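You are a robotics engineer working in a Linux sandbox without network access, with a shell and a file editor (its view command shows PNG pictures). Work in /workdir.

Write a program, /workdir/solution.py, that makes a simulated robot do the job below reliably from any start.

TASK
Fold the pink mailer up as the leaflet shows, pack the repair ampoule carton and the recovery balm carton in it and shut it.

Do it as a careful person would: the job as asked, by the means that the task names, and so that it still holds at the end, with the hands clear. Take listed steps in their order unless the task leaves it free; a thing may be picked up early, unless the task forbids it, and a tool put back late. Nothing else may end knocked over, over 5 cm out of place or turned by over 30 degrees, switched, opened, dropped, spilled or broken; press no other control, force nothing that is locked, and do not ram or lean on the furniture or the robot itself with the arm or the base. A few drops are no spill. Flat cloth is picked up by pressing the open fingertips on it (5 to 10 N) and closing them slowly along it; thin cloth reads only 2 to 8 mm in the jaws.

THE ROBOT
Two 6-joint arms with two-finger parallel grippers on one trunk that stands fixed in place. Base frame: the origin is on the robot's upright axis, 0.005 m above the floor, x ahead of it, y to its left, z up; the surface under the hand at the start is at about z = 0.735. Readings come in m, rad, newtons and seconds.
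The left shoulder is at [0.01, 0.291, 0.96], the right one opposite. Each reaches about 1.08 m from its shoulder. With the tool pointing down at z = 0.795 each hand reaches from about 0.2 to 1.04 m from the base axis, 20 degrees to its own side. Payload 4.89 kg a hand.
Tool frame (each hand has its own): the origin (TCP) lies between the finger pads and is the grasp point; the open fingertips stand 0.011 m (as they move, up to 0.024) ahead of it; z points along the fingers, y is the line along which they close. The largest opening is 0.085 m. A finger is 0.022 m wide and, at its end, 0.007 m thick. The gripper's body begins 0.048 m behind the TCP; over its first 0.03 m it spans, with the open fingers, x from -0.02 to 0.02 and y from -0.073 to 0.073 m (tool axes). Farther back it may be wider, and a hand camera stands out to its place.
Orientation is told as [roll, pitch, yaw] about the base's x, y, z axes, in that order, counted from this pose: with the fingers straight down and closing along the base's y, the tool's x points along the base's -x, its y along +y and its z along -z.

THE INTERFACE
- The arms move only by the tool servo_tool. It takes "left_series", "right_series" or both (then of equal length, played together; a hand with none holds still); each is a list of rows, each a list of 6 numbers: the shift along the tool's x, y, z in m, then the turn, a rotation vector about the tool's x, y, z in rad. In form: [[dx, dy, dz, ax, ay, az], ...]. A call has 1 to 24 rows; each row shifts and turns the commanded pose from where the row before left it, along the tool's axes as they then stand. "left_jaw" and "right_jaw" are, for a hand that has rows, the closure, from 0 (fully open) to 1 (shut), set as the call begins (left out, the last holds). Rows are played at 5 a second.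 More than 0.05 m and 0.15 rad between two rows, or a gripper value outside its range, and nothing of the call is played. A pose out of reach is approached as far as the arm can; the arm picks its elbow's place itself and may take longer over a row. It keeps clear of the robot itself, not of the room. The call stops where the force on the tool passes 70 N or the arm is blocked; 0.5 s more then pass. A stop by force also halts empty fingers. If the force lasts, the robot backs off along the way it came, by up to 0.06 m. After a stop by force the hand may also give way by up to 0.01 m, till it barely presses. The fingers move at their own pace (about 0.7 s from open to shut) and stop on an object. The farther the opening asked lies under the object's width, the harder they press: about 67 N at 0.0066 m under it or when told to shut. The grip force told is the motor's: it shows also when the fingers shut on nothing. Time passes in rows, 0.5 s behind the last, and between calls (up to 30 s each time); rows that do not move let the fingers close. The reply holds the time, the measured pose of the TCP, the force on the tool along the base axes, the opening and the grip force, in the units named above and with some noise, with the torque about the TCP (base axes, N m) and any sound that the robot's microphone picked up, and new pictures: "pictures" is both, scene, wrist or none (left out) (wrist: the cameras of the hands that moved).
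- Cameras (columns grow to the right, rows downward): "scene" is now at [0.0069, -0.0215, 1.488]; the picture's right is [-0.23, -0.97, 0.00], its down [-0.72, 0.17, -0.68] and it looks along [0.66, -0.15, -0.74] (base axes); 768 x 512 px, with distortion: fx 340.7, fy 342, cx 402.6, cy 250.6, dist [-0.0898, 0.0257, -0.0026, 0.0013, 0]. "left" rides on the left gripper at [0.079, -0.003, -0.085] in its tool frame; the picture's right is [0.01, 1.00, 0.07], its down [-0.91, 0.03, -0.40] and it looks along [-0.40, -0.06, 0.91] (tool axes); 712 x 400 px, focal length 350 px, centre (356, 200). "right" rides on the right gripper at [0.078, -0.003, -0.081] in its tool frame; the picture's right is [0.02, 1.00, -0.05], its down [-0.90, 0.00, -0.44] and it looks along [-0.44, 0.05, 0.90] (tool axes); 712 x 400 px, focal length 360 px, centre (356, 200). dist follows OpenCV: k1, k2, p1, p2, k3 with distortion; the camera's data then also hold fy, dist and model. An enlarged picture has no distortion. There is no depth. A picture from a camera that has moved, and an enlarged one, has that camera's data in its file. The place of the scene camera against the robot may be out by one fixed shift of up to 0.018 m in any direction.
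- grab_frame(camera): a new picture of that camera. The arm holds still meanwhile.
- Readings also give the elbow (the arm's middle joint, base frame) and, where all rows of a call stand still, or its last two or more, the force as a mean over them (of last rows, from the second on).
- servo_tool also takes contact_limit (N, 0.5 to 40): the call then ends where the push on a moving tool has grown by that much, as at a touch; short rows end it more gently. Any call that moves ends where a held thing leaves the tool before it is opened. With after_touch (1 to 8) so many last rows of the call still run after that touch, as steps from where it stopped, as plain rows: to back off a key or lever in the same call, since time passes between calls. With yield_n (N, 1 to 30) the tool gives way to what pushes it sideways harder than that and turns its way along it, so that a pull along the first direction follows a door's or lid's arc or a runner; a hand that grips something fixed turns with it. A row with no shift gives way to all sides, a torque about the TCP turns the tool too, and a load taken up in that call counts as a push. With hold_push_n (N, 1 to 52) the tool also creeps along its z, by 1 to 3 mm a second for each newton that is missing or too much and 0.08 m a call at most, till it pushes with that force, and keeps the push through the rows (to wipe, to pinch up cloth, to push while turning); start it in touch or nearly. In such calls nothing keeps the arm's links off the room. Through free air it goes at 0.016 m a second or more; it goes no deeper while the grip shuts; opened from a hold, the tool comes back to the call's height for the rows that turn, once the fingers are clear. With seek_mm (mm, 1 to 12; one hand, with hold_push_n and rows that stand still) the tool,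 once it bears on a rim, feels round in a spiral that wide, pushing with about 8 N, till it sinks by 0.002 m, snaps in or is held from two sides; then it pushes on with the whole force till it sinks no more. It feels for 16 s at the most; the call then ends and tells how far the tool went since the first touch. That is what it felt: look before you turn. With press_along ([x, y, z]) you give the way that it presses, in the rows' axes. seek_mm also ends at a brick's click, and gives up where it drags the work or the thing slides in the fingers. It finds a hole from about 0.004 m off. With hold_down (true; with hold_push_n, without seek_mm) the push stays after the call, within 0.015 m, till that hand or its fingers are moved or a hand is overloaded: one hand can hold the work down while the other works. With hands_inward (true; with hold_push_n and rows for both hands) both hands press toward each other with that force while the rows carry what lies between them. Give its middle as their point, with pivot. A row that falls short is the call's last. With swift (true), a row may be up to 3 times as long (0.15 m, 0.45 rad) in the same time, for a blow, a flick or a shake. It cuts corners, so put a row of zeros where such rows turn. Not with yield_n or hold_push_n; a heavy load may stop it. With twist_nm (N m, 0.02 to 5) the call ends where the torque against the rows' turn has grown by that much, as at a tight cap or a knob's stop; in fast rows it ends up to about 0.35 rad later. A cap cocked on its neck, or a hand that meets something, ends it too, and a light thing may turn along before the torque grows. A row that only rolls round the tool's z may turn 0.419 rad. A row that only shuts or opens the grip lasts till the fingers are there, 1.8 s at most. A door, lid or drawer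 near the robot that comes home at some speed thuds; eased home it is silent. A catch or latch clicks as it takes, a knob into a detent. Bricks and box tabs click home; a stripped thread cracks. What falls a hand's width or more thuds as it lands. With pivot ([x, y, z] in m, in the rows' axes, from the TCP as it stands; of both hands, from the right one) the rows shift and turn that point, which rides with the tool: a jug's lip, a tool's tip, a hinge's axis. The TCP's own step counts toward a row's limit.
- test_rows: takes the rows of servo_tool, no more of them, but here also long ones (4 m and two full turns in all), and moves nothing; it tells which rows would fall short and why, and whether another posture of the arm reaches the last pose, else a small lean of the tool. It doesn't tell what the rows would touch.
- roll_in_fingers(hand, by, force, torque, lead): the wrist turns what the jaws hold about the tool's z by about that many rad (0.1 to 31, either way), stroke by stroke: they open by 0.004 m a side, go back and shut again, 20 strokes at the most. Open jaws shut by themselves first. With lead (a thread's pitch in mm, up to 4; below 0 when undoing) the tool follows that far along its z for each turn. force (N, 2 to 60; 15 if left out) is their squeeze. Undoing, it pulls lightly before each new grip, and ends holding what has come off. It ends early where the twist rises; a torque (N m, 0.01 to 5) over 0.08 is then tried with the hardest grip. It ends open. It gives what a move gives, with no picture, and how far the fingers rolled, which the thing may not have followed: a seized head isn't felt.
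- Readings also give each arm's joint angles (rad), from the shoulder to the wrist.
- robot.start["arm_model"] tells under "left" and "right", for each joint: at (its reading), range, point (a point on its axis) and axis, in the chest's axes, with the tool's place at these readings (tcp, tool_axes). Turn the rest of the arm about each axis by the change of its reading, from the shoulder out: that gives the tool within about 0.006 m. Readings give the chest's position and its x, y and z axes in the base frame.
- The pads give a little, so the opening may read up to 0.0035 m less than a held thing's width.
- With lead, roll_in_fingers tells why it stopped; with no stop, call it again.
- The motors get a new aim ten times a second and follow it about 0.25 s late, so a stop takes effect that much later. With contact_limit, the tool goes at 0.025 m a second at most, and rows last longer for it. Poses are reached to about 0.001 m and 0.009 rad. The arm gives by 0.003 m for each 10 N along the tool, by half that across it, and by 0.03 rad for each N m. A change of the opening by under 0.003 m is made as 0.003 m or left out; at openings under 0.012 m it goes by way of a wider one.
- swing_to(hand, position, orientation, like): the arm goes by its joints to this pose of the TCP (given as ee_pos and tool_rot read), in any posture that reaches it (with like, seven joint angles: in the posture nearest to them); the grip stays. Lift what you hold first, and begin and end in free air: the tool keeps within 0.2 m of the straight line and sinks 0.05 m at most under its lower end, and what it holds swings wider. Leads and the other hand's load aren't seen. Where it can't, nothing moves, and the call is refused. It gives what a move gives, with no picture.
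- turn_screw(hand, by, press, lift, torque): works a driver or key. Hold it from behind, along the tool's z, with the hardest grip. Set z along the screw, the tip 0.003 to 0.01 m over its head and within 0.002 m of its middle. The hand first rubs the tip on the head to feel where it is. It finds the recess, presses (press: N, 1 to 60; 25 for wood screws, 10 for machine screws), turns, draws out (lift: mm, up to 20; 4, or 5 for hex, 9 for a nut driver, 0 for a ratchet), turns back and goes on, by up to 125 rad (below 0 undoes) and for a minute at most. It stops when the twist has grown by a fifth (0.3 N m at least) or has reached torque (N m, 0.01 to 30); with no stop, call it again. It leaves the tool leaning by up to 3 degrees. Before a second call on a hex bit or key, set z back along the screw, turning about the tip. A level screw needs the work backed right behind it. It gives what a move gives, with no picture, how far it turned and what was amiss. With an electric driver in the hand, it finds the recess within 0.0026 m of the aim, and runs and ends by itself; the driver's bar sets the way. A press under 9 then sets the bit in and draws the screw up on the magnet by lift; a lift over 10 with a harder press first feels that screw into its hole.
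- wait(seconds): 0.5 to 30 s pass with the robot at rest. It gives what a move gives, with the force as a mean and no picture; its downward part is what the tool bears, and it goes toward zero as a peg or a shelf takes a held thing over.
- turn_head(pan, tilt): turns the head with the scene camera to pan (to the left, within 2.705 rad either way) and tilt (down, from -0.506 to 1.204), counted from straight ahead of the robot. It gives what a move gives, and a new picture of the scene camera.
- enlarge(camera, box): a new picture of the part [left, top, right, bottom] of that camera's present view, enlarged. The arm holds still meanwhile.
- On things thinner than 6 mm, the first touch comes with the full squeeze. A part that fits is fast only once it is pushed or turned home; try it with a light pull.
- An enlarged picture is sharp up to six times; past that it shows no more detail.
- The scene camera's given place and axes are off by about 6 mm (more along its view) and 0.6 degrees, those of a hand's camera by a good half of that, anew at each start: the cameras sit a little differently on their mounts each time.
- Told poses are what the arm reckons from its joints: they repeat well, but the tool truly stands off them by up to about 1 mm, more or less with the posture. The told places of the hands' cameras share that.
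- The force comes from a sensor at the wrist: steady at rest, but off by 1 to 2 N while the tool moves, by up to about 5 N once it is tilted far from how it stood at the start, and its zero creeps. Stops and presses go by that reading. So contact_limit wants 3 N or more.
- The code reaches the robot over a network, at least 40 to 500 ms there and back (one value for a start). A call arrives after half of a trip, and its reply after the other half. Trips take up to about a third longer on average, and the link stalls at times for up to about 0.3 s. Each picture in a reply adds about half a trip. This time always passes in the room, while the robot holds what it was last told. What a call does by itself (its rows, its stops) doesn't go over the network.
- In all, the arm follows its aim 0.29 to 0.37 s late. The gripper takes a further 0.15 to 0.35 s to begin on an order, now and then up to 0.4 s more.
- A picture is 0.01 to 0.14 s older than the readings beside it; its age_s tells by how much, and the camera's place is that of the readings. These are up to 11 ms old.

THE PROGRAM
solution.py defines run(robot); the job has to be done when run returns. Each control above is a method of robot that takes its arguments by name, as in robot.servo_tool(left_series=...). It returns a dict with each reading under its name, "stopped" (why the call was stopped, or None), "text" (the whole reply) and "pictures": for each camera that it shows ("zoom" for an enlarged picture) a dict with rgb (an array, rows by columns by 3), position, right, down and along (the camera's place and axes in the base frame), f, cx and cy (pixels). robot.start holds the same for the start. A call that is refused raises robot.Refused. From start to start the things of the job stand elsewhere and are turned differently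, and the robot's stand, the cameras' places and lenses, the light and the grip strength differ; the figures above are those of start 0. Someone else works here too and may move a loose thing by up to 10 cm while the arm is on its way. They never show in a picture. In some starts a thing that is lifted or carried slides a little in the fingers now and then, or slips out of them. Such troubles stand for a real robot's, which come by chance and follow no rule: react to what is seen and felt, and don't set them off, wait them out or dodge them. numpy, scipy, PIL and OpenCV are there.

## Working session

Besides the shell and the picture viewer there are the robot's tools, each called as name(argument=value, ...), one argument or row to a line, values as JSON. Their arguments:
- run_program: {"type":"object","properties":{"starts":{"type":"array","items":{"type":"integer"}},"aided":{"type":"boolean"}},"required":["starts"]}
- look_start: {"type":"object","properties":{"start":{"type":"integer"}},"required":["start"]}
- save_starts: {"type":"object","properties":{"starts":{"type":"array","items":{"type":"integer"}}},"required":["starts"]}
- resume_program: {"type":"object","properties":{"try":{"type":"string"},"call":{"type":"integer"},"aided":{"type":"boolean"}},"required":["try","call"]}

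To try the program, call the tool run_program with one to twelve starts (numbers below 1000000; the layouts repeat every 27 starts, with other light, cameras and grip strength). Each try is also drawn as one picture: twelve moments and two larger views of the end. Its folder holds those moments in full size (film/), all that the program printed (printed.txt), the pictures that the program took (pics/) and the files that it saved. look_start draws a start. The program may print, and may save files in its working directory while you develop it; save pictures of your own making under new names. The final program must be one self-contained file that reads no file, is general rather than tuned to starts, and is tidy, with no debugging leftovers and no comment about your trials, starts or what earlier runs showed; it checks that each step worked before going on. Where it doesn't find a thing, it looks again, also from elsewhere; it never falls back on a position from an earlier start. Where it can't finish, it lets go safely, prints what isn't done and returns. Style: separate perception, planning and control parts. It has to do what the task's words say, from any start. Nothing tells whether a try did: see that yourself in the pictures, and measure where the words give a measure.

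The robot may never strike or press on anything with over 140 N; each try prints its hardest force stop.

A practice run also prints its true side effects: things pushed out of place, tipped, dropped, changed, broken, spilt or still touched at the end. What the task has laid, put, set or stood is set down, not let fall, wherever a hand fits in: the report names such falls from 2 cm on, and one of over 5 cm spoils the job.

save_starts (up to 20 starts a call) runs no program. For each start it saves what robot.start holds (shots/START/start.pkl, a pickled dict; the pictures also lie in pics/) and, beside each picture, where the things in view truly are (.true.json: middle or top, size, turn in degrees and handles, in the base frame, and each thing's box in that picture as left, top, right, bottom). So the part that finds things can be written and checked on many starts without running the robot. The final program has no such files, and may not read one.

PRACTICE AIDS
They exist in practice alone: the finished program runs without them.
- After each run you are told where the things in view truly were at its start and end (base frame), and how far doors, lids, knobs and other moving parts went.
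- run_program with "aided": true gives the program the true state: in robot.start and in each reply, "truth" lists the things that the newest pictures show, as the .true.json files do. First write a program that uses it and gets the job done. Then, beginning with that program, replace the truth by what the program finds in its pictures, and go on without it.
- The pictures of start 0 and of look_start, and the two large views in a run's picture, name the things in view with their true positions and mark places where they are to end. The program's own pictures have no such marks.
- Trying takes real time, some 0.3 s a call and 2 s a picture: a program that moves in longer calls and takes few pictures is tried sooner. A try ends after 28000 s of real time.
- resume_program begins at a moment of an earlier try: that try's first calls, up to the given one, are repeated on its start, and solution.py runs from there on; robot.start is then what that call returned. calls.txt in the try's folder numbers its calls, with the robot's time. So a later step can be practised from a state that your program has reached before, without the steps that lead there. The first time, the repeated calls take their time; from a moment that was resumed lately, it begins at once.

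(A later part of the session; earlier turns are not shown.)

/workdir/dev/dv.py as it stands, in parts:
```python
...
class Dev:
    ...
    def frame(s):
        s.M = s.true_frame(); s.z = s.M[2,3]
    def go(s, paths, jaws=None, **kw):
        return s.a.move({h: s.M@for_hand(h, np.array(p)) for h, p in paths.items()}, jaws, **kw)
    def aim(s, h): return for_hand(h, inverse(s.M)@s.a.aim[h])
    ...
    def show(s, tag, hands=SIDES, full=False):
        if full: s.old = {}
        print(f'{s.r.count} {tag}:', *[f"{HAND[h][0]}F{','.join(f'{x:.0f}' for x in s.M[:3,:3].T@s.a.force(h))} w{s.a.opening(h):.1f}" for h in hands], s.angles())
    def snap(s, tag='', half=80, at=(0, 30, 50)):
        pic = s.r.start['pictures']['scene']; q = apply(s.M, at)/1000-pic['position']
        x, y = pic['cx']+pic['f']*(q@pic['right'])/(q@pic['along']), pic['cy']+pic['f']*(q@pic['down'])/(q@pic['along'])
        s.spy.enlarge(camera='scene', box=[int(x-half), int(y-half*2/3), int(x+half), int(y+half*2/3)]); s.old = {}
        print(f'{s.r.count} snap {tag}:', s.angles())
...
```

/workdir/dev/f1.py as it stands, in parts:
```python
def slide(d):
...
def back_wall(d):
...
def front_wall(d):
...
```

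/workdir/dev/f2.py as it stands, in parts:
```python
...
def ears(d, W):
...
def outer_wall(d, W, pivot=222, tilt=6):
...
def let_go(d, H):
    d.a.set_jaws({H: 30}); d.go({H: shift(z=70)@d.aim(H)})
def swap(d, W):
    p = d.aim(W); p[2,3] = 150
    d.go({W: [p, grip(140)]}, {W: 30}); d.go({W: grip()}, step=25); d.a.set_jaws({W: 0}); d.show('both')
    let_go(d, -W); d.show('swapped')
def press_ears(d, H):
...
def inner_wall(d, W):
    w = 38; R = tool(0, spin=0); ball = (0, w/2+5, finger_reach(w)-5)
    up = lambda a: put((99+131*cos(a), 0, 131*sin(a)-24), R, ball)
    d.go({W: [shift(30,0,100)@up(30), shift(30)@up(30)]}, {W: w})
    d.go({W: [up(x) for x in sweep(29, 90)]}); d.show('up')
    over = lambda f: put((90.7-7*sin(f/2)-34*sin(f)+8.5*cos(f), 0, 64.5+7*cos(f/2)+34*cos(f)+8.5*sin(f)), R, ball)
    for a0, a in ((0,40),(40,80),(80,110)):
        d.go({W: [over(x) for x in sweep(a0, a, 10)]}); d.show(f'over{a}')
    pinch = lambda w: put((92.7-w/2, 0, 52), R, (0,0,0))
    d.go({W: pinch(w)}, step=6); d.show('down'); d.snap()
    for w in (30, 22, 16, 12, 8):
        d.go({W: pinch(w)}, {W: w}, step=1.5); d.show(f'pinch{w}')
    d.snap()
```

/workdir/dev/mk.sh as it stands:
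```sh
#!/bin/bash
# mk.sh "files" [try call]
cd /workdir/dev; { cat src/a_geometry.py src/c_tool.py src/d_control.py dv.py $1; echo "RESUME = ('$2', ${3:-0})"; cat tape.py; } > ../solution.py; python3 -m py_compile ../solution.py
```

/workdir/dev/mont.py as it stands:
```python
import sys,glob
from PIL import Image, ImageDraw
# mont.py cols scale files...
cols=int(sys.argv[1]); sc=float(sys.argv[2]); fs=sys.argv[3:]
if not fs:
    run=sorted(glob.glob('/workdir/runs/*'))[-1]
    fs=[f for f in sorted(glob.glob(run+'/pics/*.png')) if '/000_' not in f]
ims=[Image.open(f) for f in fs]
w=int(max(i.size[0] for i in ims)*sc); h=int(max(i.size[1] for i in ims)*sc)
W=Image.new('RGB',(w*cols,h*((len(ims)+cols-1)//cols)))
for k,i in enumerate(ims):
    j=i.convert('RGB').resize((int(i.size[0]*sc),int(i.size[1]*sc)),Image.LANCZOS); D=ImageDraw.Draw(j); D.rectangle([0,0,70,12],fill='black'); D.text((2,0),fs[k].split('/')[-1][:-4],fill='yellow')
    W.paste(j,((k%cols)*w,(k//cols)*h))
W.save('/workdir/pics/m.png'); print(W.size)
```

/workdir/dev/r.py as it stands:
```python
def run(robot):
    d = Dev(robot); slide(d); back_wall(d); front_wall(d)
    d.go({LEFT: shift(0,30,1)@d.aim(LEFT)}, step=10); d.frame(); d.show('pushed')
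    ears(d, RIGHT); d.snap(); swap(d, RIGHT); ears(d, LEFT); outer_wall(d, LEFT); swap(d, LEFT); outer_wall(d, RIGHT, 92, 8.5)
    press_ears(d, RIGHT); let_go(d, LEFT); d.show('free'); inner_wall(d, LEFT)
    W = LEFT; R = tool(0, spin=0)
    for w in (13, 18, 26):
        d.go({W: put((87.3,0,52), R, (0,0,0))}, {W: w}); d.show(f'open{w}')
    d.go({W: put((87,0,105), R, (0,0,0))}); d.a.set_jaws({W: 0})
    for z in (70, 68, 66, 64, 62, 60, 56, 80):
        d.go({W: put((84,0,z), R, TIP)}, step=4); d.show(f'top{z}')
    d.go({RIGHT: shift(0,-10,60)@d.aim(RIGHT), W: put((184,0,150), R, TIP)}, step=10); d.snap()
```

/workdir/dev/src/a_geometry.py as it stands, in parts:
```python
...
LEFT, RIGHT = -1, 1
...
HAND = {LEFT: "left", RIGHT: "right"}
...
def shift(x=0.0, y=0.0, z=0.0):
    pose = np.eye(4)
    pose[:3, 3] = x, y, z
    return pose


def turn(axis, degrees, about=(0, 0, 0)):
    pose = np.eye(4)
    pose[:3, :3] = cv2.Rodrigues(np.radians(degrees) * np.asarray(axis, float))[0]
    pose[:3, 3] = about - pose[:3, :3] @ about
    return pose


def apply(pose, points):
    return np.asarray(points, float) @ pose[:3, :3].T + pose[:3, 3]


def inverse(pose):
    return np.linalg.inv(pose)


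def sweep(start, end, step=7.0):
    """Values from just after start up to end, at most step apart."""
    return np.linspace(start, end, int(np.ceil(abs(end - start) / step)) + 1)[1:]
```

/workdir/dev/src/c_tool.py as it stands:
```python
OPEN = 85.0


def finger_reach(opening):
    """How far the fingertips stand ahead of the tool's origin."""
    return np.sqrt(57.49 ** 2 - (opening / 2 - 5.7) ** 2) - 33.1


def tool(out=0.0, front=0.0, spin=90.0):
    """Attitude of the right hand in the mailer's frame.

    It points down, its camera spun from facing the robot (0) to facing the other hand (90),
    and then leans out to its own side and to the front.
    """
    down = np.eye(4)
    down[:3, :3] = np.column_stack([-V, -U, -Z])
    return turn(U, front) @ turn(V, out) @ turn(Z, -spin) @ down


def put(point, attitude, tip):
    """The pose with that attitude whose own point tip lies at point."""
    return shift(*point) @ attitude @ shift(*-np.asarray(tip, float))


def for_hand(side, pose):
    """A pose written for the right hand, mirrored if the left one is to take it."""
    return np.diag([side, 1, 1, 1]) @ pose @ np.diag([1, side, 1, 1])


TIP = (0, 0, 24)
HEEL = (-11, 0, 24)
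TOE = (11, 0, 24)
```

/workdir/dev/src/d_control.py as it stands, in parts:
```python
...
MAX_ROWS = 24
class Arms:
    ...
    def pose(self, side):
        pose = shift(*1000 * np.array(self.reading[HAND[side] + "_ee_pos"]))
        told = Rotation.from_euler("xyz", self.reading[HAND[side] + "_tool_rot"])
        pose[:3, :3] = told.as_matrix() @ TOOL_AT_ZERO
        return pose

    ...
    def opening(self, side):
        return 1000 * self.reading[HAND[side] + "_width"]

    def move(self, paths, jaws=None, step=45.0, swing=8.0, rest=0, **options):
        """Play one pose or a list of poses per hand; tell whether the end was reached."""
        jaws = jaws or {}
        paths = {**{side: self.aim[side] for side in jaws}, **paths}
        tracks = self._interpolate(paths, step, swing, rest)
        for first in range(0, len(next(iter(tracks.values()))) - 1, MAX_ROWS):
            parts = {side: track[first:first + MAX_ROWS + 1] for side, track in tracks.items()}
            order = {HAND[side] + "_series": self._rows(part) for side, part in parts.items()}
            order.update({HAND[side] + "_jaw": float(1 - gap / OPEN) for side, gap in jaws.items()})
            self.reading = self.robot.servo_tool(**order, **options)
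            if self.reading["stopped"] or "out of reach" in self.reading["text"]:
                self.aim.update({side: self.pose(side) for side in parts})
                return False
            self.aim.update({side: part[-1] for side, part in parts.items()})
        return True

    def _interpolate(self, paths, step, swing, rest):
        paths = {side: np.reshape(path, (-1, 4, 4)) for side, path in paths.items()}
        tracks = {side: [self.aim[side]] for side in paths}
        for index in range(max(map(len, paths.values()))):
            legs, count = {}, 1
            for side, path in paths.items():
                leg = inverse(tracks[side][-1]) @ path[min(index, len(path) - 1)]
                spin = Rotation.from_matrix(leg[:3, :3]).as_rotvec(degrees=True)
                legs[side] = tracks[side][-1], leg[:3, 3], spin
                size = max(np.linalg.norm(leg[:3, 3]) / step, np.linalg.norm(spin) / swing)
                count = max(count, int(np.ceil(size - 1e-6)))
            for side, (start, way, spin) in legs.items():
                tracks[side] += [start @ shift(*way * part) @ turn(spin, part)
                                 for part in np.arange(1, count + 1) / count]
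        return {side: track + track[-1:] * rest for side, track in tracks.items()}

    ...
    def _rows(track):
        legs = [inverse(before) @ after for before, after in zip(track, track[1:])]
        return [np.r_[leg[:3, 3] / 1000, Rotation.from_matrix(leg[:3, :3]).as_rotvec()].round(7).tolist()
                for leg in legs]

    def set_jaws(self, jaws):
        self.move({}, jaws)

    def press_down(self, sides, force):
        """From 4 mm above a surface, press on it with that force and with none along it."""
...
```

resume_program(
  try="021_start0",
  call=107,
  aided=true,
)

```text
start 0: the program ran to its end; ended at 236 s after 15 calls; force stops 0; side effects: none; picture: runs/022_start0/film.png
truly, at the start (base frame, m): pink mailer middle [0.665, -0.172, 0.736], turned -99.0 degrees; repair ampoule carton middle [0.768, 0.091, 0.744], turned -83.0 degrees; pink mailer inside top [0.669, -0.173, 0.738], turned -99.0 degrees; recovery balm carton middle [0.621, -0.568, 0.744], turned -71.0 degrees; pink mailer left front ear middle [0.601, -0.049, 0.736], turned to -0.0 degrees (shut 90.0, open 0.0); pink mailer left inner wall middle [0.697, 0.017, 0.736], turned to 0.0 degrees (shut 90.0, open 0.0); pink mailer left wall top middle [0.691, -0.017, 0.736], turned to 0.0 degrees (shut 90.0, open 0.0); pink mailer left outer wall middle [0.685, -0.051, 0.736], turned to -0.0 degrees (shut 90.0, open 0.0); pink mailer right inner wall middle [0.634, -0.361, 0.736], turned to 0.0 degrees (shut 90.0, open 0.0); pink mailer right wall top middle [0.639, -0.328, 0.736], turned to 0.0 degrees (shut 90.0, open 0.0); pink mailer front wall middle [0.581, -0.158, 0.736], turned to 0.0 degrees (shut 90.0, open 0.0); pink mailer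 right outer wall middle [0.645, -0.293, 0.736], turned to -0.0 degrees (shut 90.0, open 0.0); pink mailer right front ear middle [0.564, -0.268, 0.736], turned to -0.0 degrees (shut 90.0, open 0.0); pink mailer left back ear middle [0.767, -0.076, 0.736], turned to 0.0 degrees (shut 90.0, open 0.0); pink mailer right back ear middle [0.73, -0.296, 0.736], turned to 0.0 degrees (shut 90.0, open 0.0); pink mailer right lid wing middle [0.816, -0.301, 0.736], turned to 0.0 degrees (shut 90.0, open 0.0)
truly, at the end (base frame, m): pink mailer middle [0.632, -0.185, 0.736], turned -100.0 degrees; repair ampoule carton middle [0.768, 0.091, 0.744], turned -83.0 degrees; pink mailer inside top [0.636, -0.186, 0.738], turned -100.0 degrees; recovery balm carton middle [0.621, -0.568, 0.744], turned -71.0 degrees; pink mailer right lid wing middle [0.671, -0.296, 0.852], turned to 13.0 degrees (shut 90.0, open 0.0); pink mailer right front ear middle [0.586, -0.269, 0.767], turned to 82.6 degrees (shut 90.0, open 0.0); pink mailer right wall top middle [0.607, -0.329, 0.774], turned to 1.1 degrees (shut 90.0, open 0.0); pink mailer right back ear middle [0.648, -0.282, 0.768], turned to 78.9 degrees (shut 90.0, open 0.0); pink mailer left lid wing middle [0.712, -0.095, 0.851], turned to 0.0 degrees (shut 90.0, open 0.0); pink mailer right inner wall middle [0.602, -0.356, 0.794], turned to 1.2 degrees (shut 90.0, open 0.0); pink mailer lid middle [0.694, -0.196, 0.851], turned to -1.5 degrees (shut 90.0, open 0.0); pink mailer right outer wall middle [0.612, -0.301, 0.754], turned to 34.4 degrees (shut 90.0, open 0.0); pink mailer tuck flap middle [0.701, -0.197, 0.931], turned to -0.0 degrees (shut 90.0, open 0.0); pink mailer front wall middle [0.578, -0.176, 0.767], turned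 to 88.7 degrees (shut 90.0, open 0.0); pink mailer left wall top middle [0.647, -0.099, 0.799], turned to 89.0 degrees (shut 90.0, open 0.0); pink mailer back wall middle [0.687, -0.195, 0.768], turned to 86.1 degrees (shut 90.0, open 0.0)
truly, parts that move: pink mailer left front ear turns from 90 (shut) to 0 (open) degrees: -0 at the start, -0 to 167.2 on the way, 89.5 at the end; pink mailer left inner wall turns from 90 (shut) to 0 (open) degrees: 0 at the start, 0 to 109.5 on the way, 90.3 at the end; pink mailer left wall top turns from 90 (shut) to 0 (open) degrees: 0 at the start, 0 to 97.1 on the way, 89 at the end; pink mailer left outer wall turns from 90 (shut) to 0 (open) degrees: -0 at the start, -0 to 93.6 on the way, 89.5 at the end; pink mailer right inner wall turns from 90 (shut) to 0 (open) degrees: 0 at the start, 0 to 8.3 on the way, 1.2 at the end; pink mailer right wall top turns from 90 (shut) to 0 (open) degrees: 0 at the start, 0 to 9.8 on the way, 1.1 at the end; pink mailer front wall turns from 90 (shut) to 0 (open) degrees: 0 at the start, 0 to 91.1 on the way, 88.7 at the end; pink mailer right outer wall turns from 90 (shut) to 0 (open) degrees: -0 at the start, -0 to 92.1 on the way, 34.4 at the end
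107 snap : BW=83 FW=89 LFE=90 LIW=109 LOW=90 LWT=71 RBE=89 RFE=85 RIW=1 RWing=10 ROW=37 RWT=1 @-1,1,-0 y0.3 t0
108 open13: lF0,0,0 w13.2 rF1,-1,5 w25.5 LIW=103 LWT=76 @-1,1,-0 y0.3 t0
109 open18: lF0,-0,0 w18.0 rF1,-1,5 w25.5  @-1,1,-0 y0.3 t0
110 open26: lF0,0,0 w26.1 rF1,-1,5 w25.5  @-1,1,-0 y0.3 t0
113 top70: lF-0,0,0 w0.0 rF1,-1,6 w25.5 LIW=102 LWT=78 L=-2 @-1,1,-0 y0.3 t0
114 top68: lF-0,0,1 w0.0 rF0,-2,5 w25.5  @-1,1,-0 y0.3 t0
  !115 heard: click, click
115 top66: lF0,-0,3 w0.0 rF1,-2,5 w25.5 LIW=99 LWT=80 @-1,1,-0 y0.3 t0
116 top64: lF-0,-1,6 w0.0 rF1,-1,5 w25.5 RWing=9 @-1,1,-0 y0.3 t0
117 top62: lF-0,-2,10 w0.0 rF1,-1,4 w25.5  @-1,1,-0 y0.3 t0
118 top60: lF1,-3,14 w0.0 rF1,-1,4 w25.5 LIW=98 LWT=82 @-1,1,-0 y0.3 t0
119 top56: lF0,-4,20 w0.0 rF0,-1,4 w25.5 LIW=90 LWT=90 @-1,1,-0 y0.3 t0
120 top80: lF0,0,-0 w0.0 rF1,-1,4 w25.5 LWT=89 @-1,1,-0 y0.3 t0
122 snap : BW=86 FW=89 LOW=90 LWT=89 L=-2 RBE=79 RFE=83 RIW=1 RWing=13 ROW=34 RWT=1 @1,4,-0 y2.1 t0
```

```bash
cd /workdir/dev
cat > f3.py <<'E'
def side_grip(z=56, front=40): return put((87.2,-22,z), tool(0, front, 0), (0,0,0))
def hold_side(d, H):
    d.go({H: shift(0,-30,0)@side_grip(130)}, {H: 34}); d.go({H: [side_grip(100), side_grip()]}, step=20); d.a.set_jaws({H: 8.5}); d.show('holding')
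def drop_side(d, H):
    d.a.set_jaws({H: 30}); d.go({H: [side_grip(100), shift(60,-20,0)@side_grip(130)]})
def latch(d, W):
    R = tool(0, spin=0)
    d.go({W: put((87.3,0,52), R, (0,0,0))}, {W: 26}); d.go({W: put((87,0,105), R, (0,0,0))}); d.a.set_jaws({W: 0}); d.show('open')
    for z in (68, 60, 54, 80):
        d.go({W: put((84,0,z), R, TIP)}, step=4); d.show(f'top{z}')
    d.go({W: put((150,-30,150), R, TIP)})
def pack(d, W, name, first):
    d.spy.grab_frame(camera='scene'); t = d.spy.truth[name]; w, l, h = 1000*np.array(t['size'])
    C = for_hand(W, inverse(d.M)@shift(t['centre'][0]*1000, t['centre'][1]*1000, d.z)@turn(Z, t['yaw']))
    G = put((0,-22,7), tool(0, 15, 0), (0,0,finger_reach(w)))
    d.go({W: shift(z=100)@C@G}, {W: w+24}); d.go({W: C@G}, step=25); d.a.set_jaws({W: w-2}); d.show('grip', [W]); print(w, d.a.reading[HAND[W]+'_grasp_force'])
    B = shift(0,-52.5+16+w/2,4)@turn(Z,-90)@turn(U,-15,(0,l/2,0))
    d.go({W: [shift(z=80)@C@G, shift(z=75)@B@G]}); d.go({W: shift(z=25)@B@G}, step=12); d.go({W: B@G}, step=5, contact_limit=4); d.show('placed', [W]); d.snap()
    d.a.set_jaws({W: w+4}); d.show('open', [W]); d.go({W: shift(z=75)@B@G})
    if first:
        P = lambda v, z: put((0,v,z), tool(0,8,0), HEEL)
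        d.go({W: P(-12, 100)}, {W: 0}); d.go({W: P(-12, h+7)}); d.a.press_down([W], 4); d.go({W: shift(y=42)@d.aim(W)}, step=8); d.show('pushed', [W]); d.go({W: [P(25,40), P(-10,120)]})
    d.go({W: put((200,-30,150), tool(0,0,45), TIP)}); d.snap(); t = d.spy.truth[name]; print(apply(inverse(d.M), 1000*np.array(t['centre'])), t['yaw'], t['tilt'])
E
cat >> r.py <<'E'
    d.frame(); hold_side(d, LEFT); inner_wall(d, RIGHT); latch(d, RIGHT); drop_side(d, LEFT); d.frame()
    pack(d, LEFT, 'repair ampoule carton', True); d.frame(); pack(d, RIGHT, 'recovery balm carton', False); d.frame()
E
./mk.sh "f1.py f2.py f3.py r.py" 022_start0 122
```

```text
(no output)
```

resume_program(
  try="022_start0",
  call=122,
  aided=true,
)

```text
start 0: the program ran to its end; ended at 330 s after 63 calls; force stops 0; side effects: none; picture: runs/023_start0/film.png
truly, at the start (base frame, m): pink mailer middle [0.665, -0.172, 0.736], turned -99.0 degrees; repair ampoule carton middle [0.768, 0.091, 0.744], turned -83.0 degrees; pink mailer inside top [0.669, -0.173, 0.738], turned -99.0 degrees; recovery balm carton middle [0.621, -0.568, 0.744], turned -71.0 degrees; pink mailer left front ear middle [0.601, -0.049, 0.736], turned to -0.0 degrees (shut 90.0, open 0.0); pink mailer left inner wall middle [0.697, 0.017, 0.736], turned to 0.0 degrees (shut 90.0, open 0.0); pink mailer left wall top middle [0.691, -0.017, 0.736], turned to 0.0 degrees (shut 90.0, open 0.0); pink mailer left outer wall middle [0.685, -0.051, 0.736], turned to -0.0 degrees (shut 90.0, open 0.0); pink mailer right inner wall middle [0.634, -0.361, 0.736], turned to 0.0 degrees (shut 90.0, open 0.0); pink mailer right wall top middle [0.639, -0.328, 0.736], turned to 0.0 degrees (shut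 90.0, open 0.0); pink mailer front wall middle [0.581, -0.158, 0.736], turned to 0.0 degrees (shut 90.0, open 0.0); pink mailer right outer wall middle [0.645, -0.293, 0.736], turned to -0.0 degrees (shut 90.0, open 0.0); pink mailer right front ear middle [0.564, -0.268, 0.736], turned to -0.0 degrees (shut 90.0, open 0.0); pink mailer left back ear middle [0.767, -0.076, 0.736], turned to 0.0 degrees (shut 90.0, open 0.0); pink mailer right back ear middle [0.73, -0.296, 0.736], turned to 0.0 degrees (shut 90.0, open 0.0); pink mailer right lid wing middle [0.816, -0.301, 0.736], turned to 0.0 degrees (shut 90.0, open 0.0)
truly, at the end (base frame, m): pink mailer middle [0.685, -0.05, 0.736], turned -114.0 degrees; repair ampoule carton middle [0.768, 0.091, 0.744], turned -83.0 degrees; pink mailer inside top [0.689, -0.052, 0.738], turned -114.0 degrees; recovery balm carton middle [0.623, -0.569, 0.744], turned -71.0 degrees; pink mailer left lid wing middle [0.778, 0.021, 0.852], turned to 8.3 degrees (shut 90.0, open 0.0); pink mailer left wall top middle [0.721, 0.03, 0.799], turned to 87.9 degrees (shut 90.0, open 0.0); pink mailer left outer wall middle [0.722, 0.033, 0.768], turned to 89.5 degrees (shut 90.0, open 0.0); pink mailer left inner wall middle [0.719, 0.027, 0.768], turned to 91.5 degrees (shut 90.0, open 0.0); pink mailer lid middle [0.74, -0.074, 0.852], turned to -1.3 degrees (shut 90.0, open 0.0); pink mailer back wall middle [0.736, -0.072, 0.768], turned to 87.7 degrees (shut 90.0, open 0.0); pink mailer left front ear middle [0.692, 0.042, 0.767], turned to 89.5 degrees (shut 90.0, open 0.0); pink mailer tuck flap middle [0.745, -0.076, 0.932], turned to -0.0 degrees (shut 90.0, open 0.0); pink mailer front wall middle [0.635, -0.028,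 0.767], turned to 88.7 degrees (shut 90.0, open 0.0); pink mailer right back ear middle [0.677, -0.146, 0.767], turned to 81.5 degrees (shut 90.0, open 0.0); pink mailer right lid wing middle [0.694, -0.166, 0.852], turned to 12.9 degrees (shut 90.0, open 0.0); pink mailer right front ear middle [0.62, -0.12, 0.767], turned to 82.9 degrees (shut 90.0, open 0.0)
truly, parts that move: pink mailer left front ear turns from 90 (shut) to 0 (open) degrees: -0 at the start, -0 to 90 on the way, 89.5 at the end; pink mailer left inner wall turns from 90 (shut) to 0 (open) degrees: 0 at the start, 0 to 109.4 on the way, 91.5 at the end; pink mailer left wall top turns from 90 (shut) to 0 (open) degrees: 0 at the start, 0 to 90.1 on the way, 87.9 at the end; pink mailer left outer wall turns from 90 (shut) to 0 (open) degrees: -0 at the start, -0 to 90.4 on the way, 89.5 at the end; pink mailer right inner wall turns from 90 (shut) to 0 (open) degrees: 0 at the start, 0 to 75.4 on the way, 39.9 at the end; pink mailer right wall top turns from 90 (shut) to 0 (open) degrees: 0 at the start, 0 to 99.5 on the way, 56.5 at the end; pink mailer front wall turns from 90 (shut) to 0 (open) degrees: 0 at the start, 0 to 89 on the way, 88.7 at the end; pink mailer right outer wall turns from 90 (shut) to 0 (open) degrees: -0 at the start, -0 to 90.4 on the way, 35.9 at the end
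RBE=85 RIW=51 ROW=39 RWT=71 @1,0,-0 y0.1 t0
145 top80: lF-2,-3,2 w9.6 rF-0,0,0 w0.0 RBE=83 RIW=45 ROW=41 RWT=65 @1,0,-0 y0.0 t0
  !152 STOP stopped in row 1 (left hand): the held thing left the tool; the comman
152 grip: lF1,1,-0 w46.5 BW=88 RIW=40 RWT=56 @-0,0,-0 y0.1 t0
48.0 1.1
  !153 left hand out of reach, approached as far as the arm can: row 5 (row 5: joint 6 at its end (1 is at the shoulder); short by 0.009 m and 0.052 rad)
  !154 left hand out of reach, approached as far as the arm can: row 1 (row 1: joint 6 at its end (1 is at the shoulder); short by 0.008 m and 0.052 rad)
  !155 left hand out of reach, approached as far as the arm can: row 2 (row 2: joint 6 at its end (1 is at the shoulder); short by 0.003 m and 0.035 rad)
155 placed: lF1,1,-0 w45.9 LWT=88 @0,0,-0 y0.0 t0
156 snap : LIW=92 LOW=90 LWT=88 RBE=83 RFE=84 RIW=40 RWing=13 ROW=40 RWT=56 @0,0,-0 y0.0 t0
157 open: lF0,1,-0 w51.9  @0,0,-0 y0.0 t0
  !158 left hand out of reach, approached as far as the arm can: row 1 (row 1: joint 6 at its end (1 is at the shoulder); short by 0.021 m and 0.14 rad)
  !159 left hand out of reach, approached as far as the arm can: row 1 (row 1: joint 6 at its end (1 is at the shoulder); short by 0.01 m and 0.14 rad)
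  !160 left hand out of reach, approached as far as the arm can: row 1 (row 1: joint 6 at its end (1 is at the shoulder); short by 0.011 m and 0.14 rad)
169 pushed: lF1,1,-1 w0.0  @0,0,-0 y0.0 t0
  !170 left hand out of reach, approached as far as the arm can: row 1 (row 1: joint 6 at its end (1 is at the shoulder); short by 0.011 m and 0.14 rad)
  !171 left hand out of reach, approached as far as the arm can: row 1 (row 1: joint 6 at its end (1 is at the shoulder); short by 0.01 m and 0.14 rad)
172 snap : LIW=92 LOW=90 LWT=88 RBE=83 RFE=84 RIW=40 RWing=13 ROW=40 RWT=56 @0,0,-0 y0.0 t0
[-297.6   86.6   10.2] -83.0 0
176 grip: rF-0,1,1 w39.9 BW=88 LFE=90 @0,0,-0 y0.0 t0
41.0 43.3
  !177 STOP stopped in row 2 (right hand): the held thing left the tool; the comma
  !180 STOP stopped in row 3 (right hand): the force on the tool changed by as muc
180 placed: rF-0,-0,1 w38.7 LWing=8 RBE=81 RFE=83 RIW=46 RWing=12 ROW=35 RWT=70 @-151,33,11 y-14.7 t7
181 snap : BW=88 LFE=90 LIW=92 LWing=8 LOW=90 LWT=88 RBE=81 RFE=83 RIW=46 RWing=12 ROW=35 RWT=69 @-151,33,11 y-14.5 t7
182 open: rF0,0,0 w44.7 RWing=13 @-150,34,10 y-14.5 t6
185 snap : BW=88 FW=89 LFE=90 LIW=92 LWing=8 LOW=90 LWT=88 L=-1 RBE=82 RFE=83 RWing=13 @-144,30,-0 y-13.9 t0
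[377.6  58.5  10.2] -71.0 0
```

```bash
cd /workdir && head -22 runs/023_start0/printed.txt | cut -c1-200; python3 dev/mont.py 3 0.5
```

```text
122 snap : BW=86 FW=89 LOW=90 LWT=89 L=-2 RBE=79 RFE=83 RIW=1 RWing=13 ROW=34 RWT=1 @1,4,-0 y2.1 t0
125 holding: lF-1,-2,3 w9.6 rF0,0,0 w25.5 LFE=90 LIW=91 @2,-0,-0 y-0.1 t0
127 up: lF-2,-3,2 w9.6 rF1,0,0 w37.5 RBE=89 RFE=89 RIW=6 ROW=87 RWT=6 @1,-0,1 y-0.3 t0
128 over40: lF-4,-2,2 w9.6 rF2,0,0 w37.5 LOW=90 RBE=90 RIW=13 ROW=90 RWT=19 @1,-0,1 y0.1 t1
129 over80: lF-3,-2,2 w9.6 rF1,0,2 w38.1 L=1 RWT=50 @1,-0,-0 y0.1 t0
130 over110: lF-2,-2,2 w9.6 rF1,0,2 w37.5 RIW=11 RWT=81 @1,0,-0 y0.1 t0
131 down: lF-4,-2,2 w9.6 rF4,-1,7 w38.4 BW=88 RIW=33 RWT=100 @0,0,-0 y-0.0 t0
132 snap : BW=88 FW=89 LFE=90 LIW=91 LOW=90 LWT=89 RBE=90 RFE=90 RIW=33 RWing=13 ROW=90 RWT=100 @0,0,-0 y-0.0 t0
133 pinch30: lF-7,-3,2 w9.6 rF4,1,6 w27.6 RIW=47 @-1,0,-0 y0.2 t0
134 pinch22: lF-7,-3,2 w9.6 rF4,1,6 w20.4 RIW=59 @-1,0,-0 y0.3 t0
135 pinch16: lF-5,-3,2 w9.6 rF3,-0,6 w19.2 RIW=63 ROW=89 RWT=98 @-0,0,-0 y0.3 t0
136 pinch12: lF-3,-3,1 w9.6 rF2,-0,6 w18.0 RIW=71 RWT=92 @1,0,-0 y0.1 t0
137 pinch8: lF-0,-2,0 w9.6 rF-0,-2,8 w17.7 RIW=75 RWT=89 @1,-0,-0 y0.1 t0
138 snap : FW=89 LFE=90 LIW=91 LOW=90 LWT=89 RBE=89 RFE=89 RIW=75 RWing=13 ROW=89 RWT=89 @1,-0,-0 y0.1 t0
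141 open: lF-3,-2,2 w9.6 rF2,-1,4 w6.0 RBE=84 RFE=85 RIW=35 ROW=47 RWT=60 @1,1,-0 y0.3 t0
142 top68: lF-6,-2,2 w9.6 rF8,0,8 w6.3 RBE=82 RFE=84 RIW=22 ROW=40 RWT=85 @-1,0,-0 y0.4 t0
143 top60: lF-7,-2,3 w9.6 rF4,-0,4 w6.0 RBE=82 RIW=27 ROW=36 RWT=92 @-1,1,-0 y0.1 t0
  !144 STOP stopped in row 1 (right hand): the held thing left the tool; the comma
144 top54: lF-3,-3,2 w9.6 rF0,0,2 w0.0 RBE=85 RIW=51 ROW=39 RWT=71 @1,0,-0 y0.1 t0
145 top80: lF-2,-3,2 w9.6 rF-0,0,0 w0.0 RBE=83 RIW=45 ROW=41 RWT=65 @1,0,-0 y0.0 t0
  !152 STOP stopped in row 1 (left hand): the held thing left the tool; the comman
152 grip: lF1,1,-0 w46.5 BW=88 RIW=40 RWT=56 @-0,0,-0 y0.1 t0
(1152, 768)
```

View /workdir/pics/m.png

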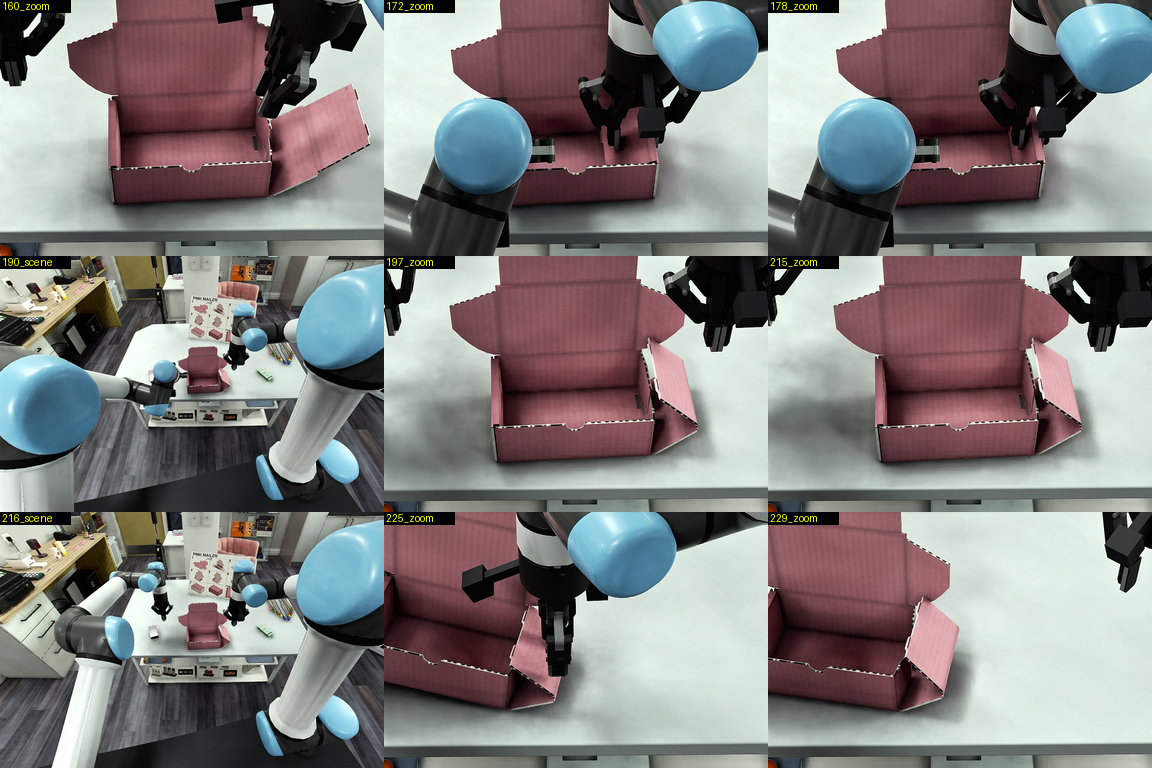

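```bash
cd /workdir/dev && python3 - <<'E'
s=open('src/d_control.py').read()
a=s.index("        for first in range(0, len(next"); b=s.index("    def _interpolate")
s=s[:a]+'''        while len(next(iter(tracks.values()))) > 1:
            parts = {side: track[:MAX_ROWS + 1] for side, track in tracks.items()}
            order = {HAND[side] + "_series": self._rows(part) for side, part in parts.items()}
            order.update({HAND[side] + "_jaw": float(1 - gap / OPEN) for side, gap in jaws.items()})
            self.reading = self.robot.servo_tool(**order, **options)
            stop = self.reading["stopped"]
            if stop and "left the tool" in stop and not carrying:
                row = int(re.search(r"row (\\d+)", stop + " row 1").group(1))
                self.aim.update({side: self.pose(side) for side in parts})
                left_over = {side: track[min(row, len(track) - 1):] for side, track in tracks.items()}
                tracks = self._interpolate(left_over, step, swing, 0)
            elif stop or "out of reach" in self.reading["text"]:
                self.aim.update({side: self.pose(side) for side in parts})
                return False
            else:
                self.aim.update({side: part[-1] for side, part in parts.items()})
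                tracks = {side: track[MAX_ROWS:] for side, track in tracks.items()}
        return True

'''+s[b:]
s=s.replace("rest=0, **options):","rest=0, carrying=False, **options):")
open('src/d_control.py','w').write(s)
s=open('src/a_geometry.py').read(); open('src/a_geometry.py','w').write("import re\n\n"+s)
s=open('f2.py').read()
s=s[:s.index("    for a0, a in ((0,40),(40,80),(80,110)):")]+'''    pinch = lambda w, z, out=0: put((92.7, 0, z), tool(out, spin=0), (0,-w/2,finger_reach(w)))
    d.go({W: [*[over(x) for x in sweep(0, 110, 10)], pinch(w, 26)]}, step=7); d.show('down')
    for w, z, out in ((29, 24, 0), (26, 15, 0), (20, 15, 1), (15, 16, 3), (11, 17, 3)):
        d.go({W: pinch(w, z, out)}, {W: w}, step=2, rest=1); d.show(f'pinch{w}')
'''
open('f2.py','w').write(s)
s=open('f3.py').read()
s=s.replace("d.go({W: put((87.3,0,52), R, (0,0,0))}, {W: 26})","d.a.set_jaws({W: 26})")
s=s.replace("C = for_hand(W, inverse(d.M)@shift(t['centre'][0]*1000, t['centre'][1]*1000, d.z)@turn(Z, t['yaw']))","S = np.diag([W,1,1,1]); C = S@inverse(d.M)@shift(t['centre'][0]*1000, t['centre'][1]*1000, d.z)@turn(Z, t['yaw'])@S")
s=s.replace("d.a.set_jaws({W: w-2}); d.show('grip', [W]); print(w, d.a.reading[HAND[W]+'_grasp_force'])","""
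    for g in (w+2, w-1, w-4, w-7):
        d.a.move({}, {W: g}, rest=3); f = d.a.reading[HAND[W]+'_grasp_force']; print(w, g, d.a.opening(W), f)
        if f > 25 and g < w-2: break""")
open('f3.py','w').write(s)
E
cat > r.py <<'E'
def run(robot):
    d = Dev(robot); slide(d); back_wall(d); front_wall(d)
    d.go({LEFT: shift(0,30,1)@d.aim(LEFT)}, step=10); d.frame(); d.show('pushed')
    ears(d, RIGHT); d.snap(); swap(d, RIGHT); ears(d, LEFT); outer_wall(d, LEFT); swap(d, LEFT); outer_wall(d, RIGHT, 92, 8.5)
    press_ears(d, RIGHT); let_go(d, LEFT); d.show('free'); inner_wall(d, LEFT); latch(d, LEFT)
    d.go({RIGHT: shift(0,-10,60)@d.aim(RIGHT)}, step=10)
    d.frame(); hold_side(d, LEFT); inner_wall(d, RIGHT)
    if d.a.opening(RIGHT) > 14: return
    latch(d, RIGHT); drop_side(d, LEFT); d.frame()
    pack(d, LEFT, 'repair ampoule carton', True); d.frame(); pack(d, RIGHT, 'recovery balm carton', False); d.frame()
E
./mk.sh "f1.py f2.py f3.py r.py" 021_start0 92
```

```text
(no output)
```

resume_program(
  try="021_start0",
  call=92,
  aided=true,
)

```text
start 0: the program ran to its end; ended at 255 s after 32 calls; force stops 0; side effects: care box right side is still touched; care box right roll is still touched; care box right inner is still touched; care box left side is still touched; care box left inner is still touched; picture: runs/024_start0/film.png
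truly, at the start (base frame, m): pink mailer middle [0.665, -0.172, 0.736], turned -99.0 degrees; repair ampoule carton middle [0.768, 0.091, 0.744], turned -83.0 degrees; pink mailer inside top [0.669, -0.173, 0.738], turned -99.0 degrees; recovery balm carton middle [0.621, -0.568, 0.744], turned -71.0 degrees; pink mailer left front ear middle [0.601, -0.049, 0.736], turned to -0.0 degrees (shut 90.0, open 0.0); pink mailer left inner wall middle [0.697, 0.017, 0.736], turned to 0.0 degrees (shut 90.0, open 0.0); pink mailer left wall top middle [0.691, -0.017, 0.736], turned to 0.0 degrees (shut 90.0, open 0.0); pink mailer left outer wall middle [0.685, -0.051, 0.736], turned to -0.0 degrees (shut 90.0, open 0.0); pink mailer right inner wall middle [0.634, -0.361, 0.736], turned to 0.0 degrees (shut 90.0, open 0.0); pink mailer right wall top middle [0.639, -0.328, 0.736], turned to 0.0 degrees (shut 90.0, open 0.0); pink mailer front wall middle [0.581, -0.158, 0.736], turned to 0.0 degrees (shut 90.0, open 0.0); pink mailer right outer wall middle [0.645, -0.293, 0.736], turned to -0.0 degrees (shut 90.0, open 0.0); pink mailer right front ear middle [0.564, -0.268, 0.736], turned to -0.0 degrees (shut 90.0, open 0.0); pink mailer left back ear middle [0.767, -0.076, 0.736], turned to 0.0 degrees (shut 90.0, open 0.0); pink mailer right back ear middle [0.73, -0.296, 0.736], turned to 0.0 degrees (shut 90.0, open 0.0); pink mailer right lid wing middle [0.816, -0.301, 0.736], turned to 0.0 degrees (shut 90.0, open 0.0)
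truly, at the end (base frame, m): pink mailer middle [0.632, -0.172, 0.736], turned -102.0 degrees; repair ampoule carton middle [0.768, 0.091, 0.744], turned -83.0 degrees; pink mailer inside top [0.636, -0.173, 0.738], turned -102.0 degrees; recovery balm carton middle [0.621, -0.568, 0.744], turned -71.0 degrees; pink mailer right outer wall middle [0.614, -0.261, 0.768], turned to 90.4 degrees (shut 90.0, open 0.0); pink mailer right inner wall middle [0.615, -0.255, 0.77], turned to 102.7 degrees (shut 90.0, open 0.0); pink mailer right wall top middle [0.615, -0.258, 0.8], turned to 77.6 degrees (shut 90.0, open 0.0); pink mailer left wall top middle [0.65, -0.087, 0.8], turned to 72.2 degrees (shut 90.0, open 0.0); pink mailer left inner wall middle [0.649, -0.09, 0.77], turned to 107.9 degrees (shut 90.0, open 0.0); pink mailer left outer wall middle [0.651, -0.084, 0.768], turned to 90.4 degrees (shut 90.0, open 0.0); pink mailer right back ear middle [0.648, -0.265, 0.769], turned to 90.0 degrees (shut 90.0, open 0.0); pink mailer right front ear middle [0.581, -0.251, 0.769], turned to 90.0 degrees (shut 90.0, open 0.0); pink mailer left back ear middle [0.683, -0.094, 0.769], turned to 90.0 degrees (shut 90.0, open 0.0); pink mailer right lid wing middle [0.675, -0.285, 0.852], turned to 14.1 degrees (shut 90.0, open 0.0); pink mailer front wall middle [0.575, -0.161, 0.767], turned to 82.6 degrees (shut 90.0, open 0.0); pink mailer left lid wing middle [0.722, -0.086, 0.851], turned to 0.0 degrees (shut 90.0, open 0.0)
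truly, parts that move: pink mailer left front ear turns from 90 (shut) to 0 (open) degrees: -0 at the start, -0 to 167.2 on the way, 90 at the end; pink mailer left inner wall turns from 90 (shut) to 0 (open) degrees: 0 at the start, 0 to 110.4 on the way, 107.9 at the end; pink mailer left wall top turns from 90 (shut) to 0 (open) degrees: 0 at the start, 0 to 96.6 on the way, 72.2 at the end; pink mailer left outer wall turns from 90 (shut) to 0 (open) degrees: -0 at the start, -0 to 93.6 on the way, 90.4 at the end; pink mailer right inner wall turns from 90 (shut) to 0 (open) degrees: 0 at the start, 0 to 110.1 on the way, 102.7 at the end; pink mailer right wall top turns from 90 (shut) to 0 (open) degrees: 0 at the start, 0 to 77.6 on the way, 77.6 at the end; pink mailer front wall turns from 90 (shut) to 0 (open) degrees: 0 at the start, 0 to 90.9 on the way, 82.6 at the end; pink mailer right outer wall turns from 90 (shut) to 0 (open) degrees: -0 at the start, -0 to 92.1 on the way, 90.4 at the end
92 snap : BW=84 FW=90 LFE=90 LIW=1 LOW=42 LWT=1 L=-3 RBE=89 RFE=85 RIW=1 RWing=9 ROW=37 RWT=1 @-0,1,-0 y0.2 t0
94 free: lF1,1,1 w30.0 rF-0,-1,10 w26.1  @-0,1,-0 y0.2 t0
96 up: lF-1,0,0 w38.1 rF-0,-0,9 w26.1 LIW=3 LOW=88 LWT=4 RBE=91 RFE=86 RWing=8 @0,1,-0 y0.2 t0
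97 down: lF-1,0,3 w38.1 rF0,-0,9 w26.1 BW=85 LIW=50 LOW=90 LWT=95 @1,0,-0 y0.3 t0
98 pinch29: lF2,1,1 w29.1 rF0,-1,9 w26.7 LIW=60 LWT=96 RBE=93 RFE=89 @3,1,-0 y0.3 t0
99 pinch26: lF4,-1,7 w26.4 rF0,-1,9 w26.7 LIW=64 RWing=7 @3,1,-0 y0.3 t0
100 pinch20: lF4,-1,7 w21.9 rF0,-0,8 w26.7 FW=91 LIW=80 LOW=89 LWT=86 RBE=92 RFE=88 @1,1,-0 y0.2 t0
  !101 STOP stopped in row 3 (left hand): the held thing left the tool; the comman
102 pinch15: lF1,0,0 w13.5 rF-0,-1,5 w25.5 BW=83 FW=89 LIW=106 LWT=70 RWing=12 @1,1,-0 y0.2 t0
103 pinch11: lF-0,1,0 w11.1 rF-0,-1,5 w25.5 LIW=109 RBE=89 RFE=84 @-1,1,-0 y0.3 t0
106 open: lF0,0,-0 w0.0 rF0,-1,5 w25.5  @-1,1,-0 y0.3 t0
107 top68: lF-0,0,2 w0.0 rF0,-1,5 w25.5  @-1,1,-0 y0.3 t0
108 top60: lF-1,-3,15 w0.0 rF0,-1,5 w25.5 RWing=13 @-1,1,-0 y0.3 t0
109 top54: lF-3,-6,25 w0.0 rF0,-1,4 w25.5 FW=88 LOW=90 @-1,1,-0 y0.3 t0
110 top80: lF-0,0,-0 w0.0 rF0,-2,5 w25.5 L=-2 @-1,1,-0 y0.3 t0
115 holding: lF-2,-3,3 w9.3 rF-0,0,0 w25.5 BW=82 FW=82 LIW=110 RBE=74 RFE=74 RWing=14 @1,-0,-0 y-0.4 t0
117 up: lF-1,-2,3 w9.3 rF1,0,0 w37.5 RBE=89 RFE=89 RIW=4 ROW=89 RWT=4 @1,-1,-0 y-0.4 t0
  !118 STOP stopped in row 16 (left hand): the held thing left the tool; the comma
119 down: lF-22,-6,3 w9.9 rF25,3,14 w43.2 LFE=91 LIW=108 LWT=71 RBE=91 RFE=91 RIW=110 ROW=91 RWT=68 @-18,1,-0 y0.2 t0
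120 pinch29: lF-20,-5,3 w9.9 rF15,4,18 w43.2 RWT=70 @-17,1,-0 y0.2 t0
121 pinch26: lF-19,-5,2 w9.9 rF12,0,32 w44.1 RIW=105 RWT=75 @-17,1,-0 y0.2 t0
122 pinch20: lF-15,-4,2 w9.6 rF4,-0,30 w44.4 RIW=104 RWT=76 @-15,1,-0 y-0.0 t0
123 pinch15: lF-8,-3,2 w9.6 rF-0,2,22 w44.4 LWT=72 RBE=90 RFE=90 @-13,1,-0 y0.2 t0
124 pinch11: lF-5,-3,2 w9.6 rF-3,1,20 w44.4 LFE=90 RIW=103 RWT=78 @-11,1,-0 y0.1 t0
```

```bash
cd /workdir && cat > dev/tp.py <<'E'
import pickle,sys,glob
def load(run):
    f=open(glob.glob(f'/workdir/runs/{run}*/tape.pkl')[0],'rb'); out=[('start',{},pickle.load(f))]
    try:
        while 1: out.append(pickle.load(f))
    except EOFError: return out
E
python3 - <<'E'
import sys; sys.path.insert(0,'/workdir/dev')
from tp import *
T=load('024')
for i in range(117,121):
    n,k,r=T[i]; print(i,len(k['right_series']),r['time_s'],r['right_ee_pos'],r['right_force'],r['right_width'],r['left_ee_pos'],r['left_grasp_force'],r['right_grasp_force'],[(t['name'][12:],t['now']) for t in r['truth'] if 'now' in t and 'right' in t['name'] and 'wall' in t['name']])
E
ls runs/024_start0/film | head -20
```

```text
117 9 241.1 [0.6047, -0.3022, 0.8628] [-0.1, -0.9, 0.5] 0.0375 [0.6258, -0.0933, 0.7891] 5.8 0.0 [('right inner wall', 3.6), ('right wall top', 4.2), ('right outer wall', 88.8)]
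118 16 245.7 [0.6163, -0.2659, 0.7975] [-1.3, -6.3, 5.6] 0.0393 [0.629, -0.0818, 0.7889] 8.1 6.2 [('right wall top', 68.2), ('right inner wall', 109.2), ('right outer wall', 90.5)]
119 3 247.9 [0.6166, -0.2611, 0.7873] [-1.6, -24.8, 14.4] 0.0432 [0.6305, -0.0767, 0.7891] 11.7 24.1 [('right wall top', 68.4), ('right outer wall', 90.6), ('right inner wall', 110.1)]
120 4 249.4 [0.6159, -0.2622, 0.7867] [0.7, -15.8, 18.0] 0.0432 [0.63, -0.0775, 0.7889] 10.9 44.8 [('right wall top', 70.2), ('right outer wall', 90.4), ('right inner wall', 109.8)]
00_102s.png
01_107s.png
02_123s.png
03_134s.png
04_149s.png
05_158s.png
06_177s.png
07_186s.png
08_211s.png
09_223s.png
10_248s.png
11_255s.png
```

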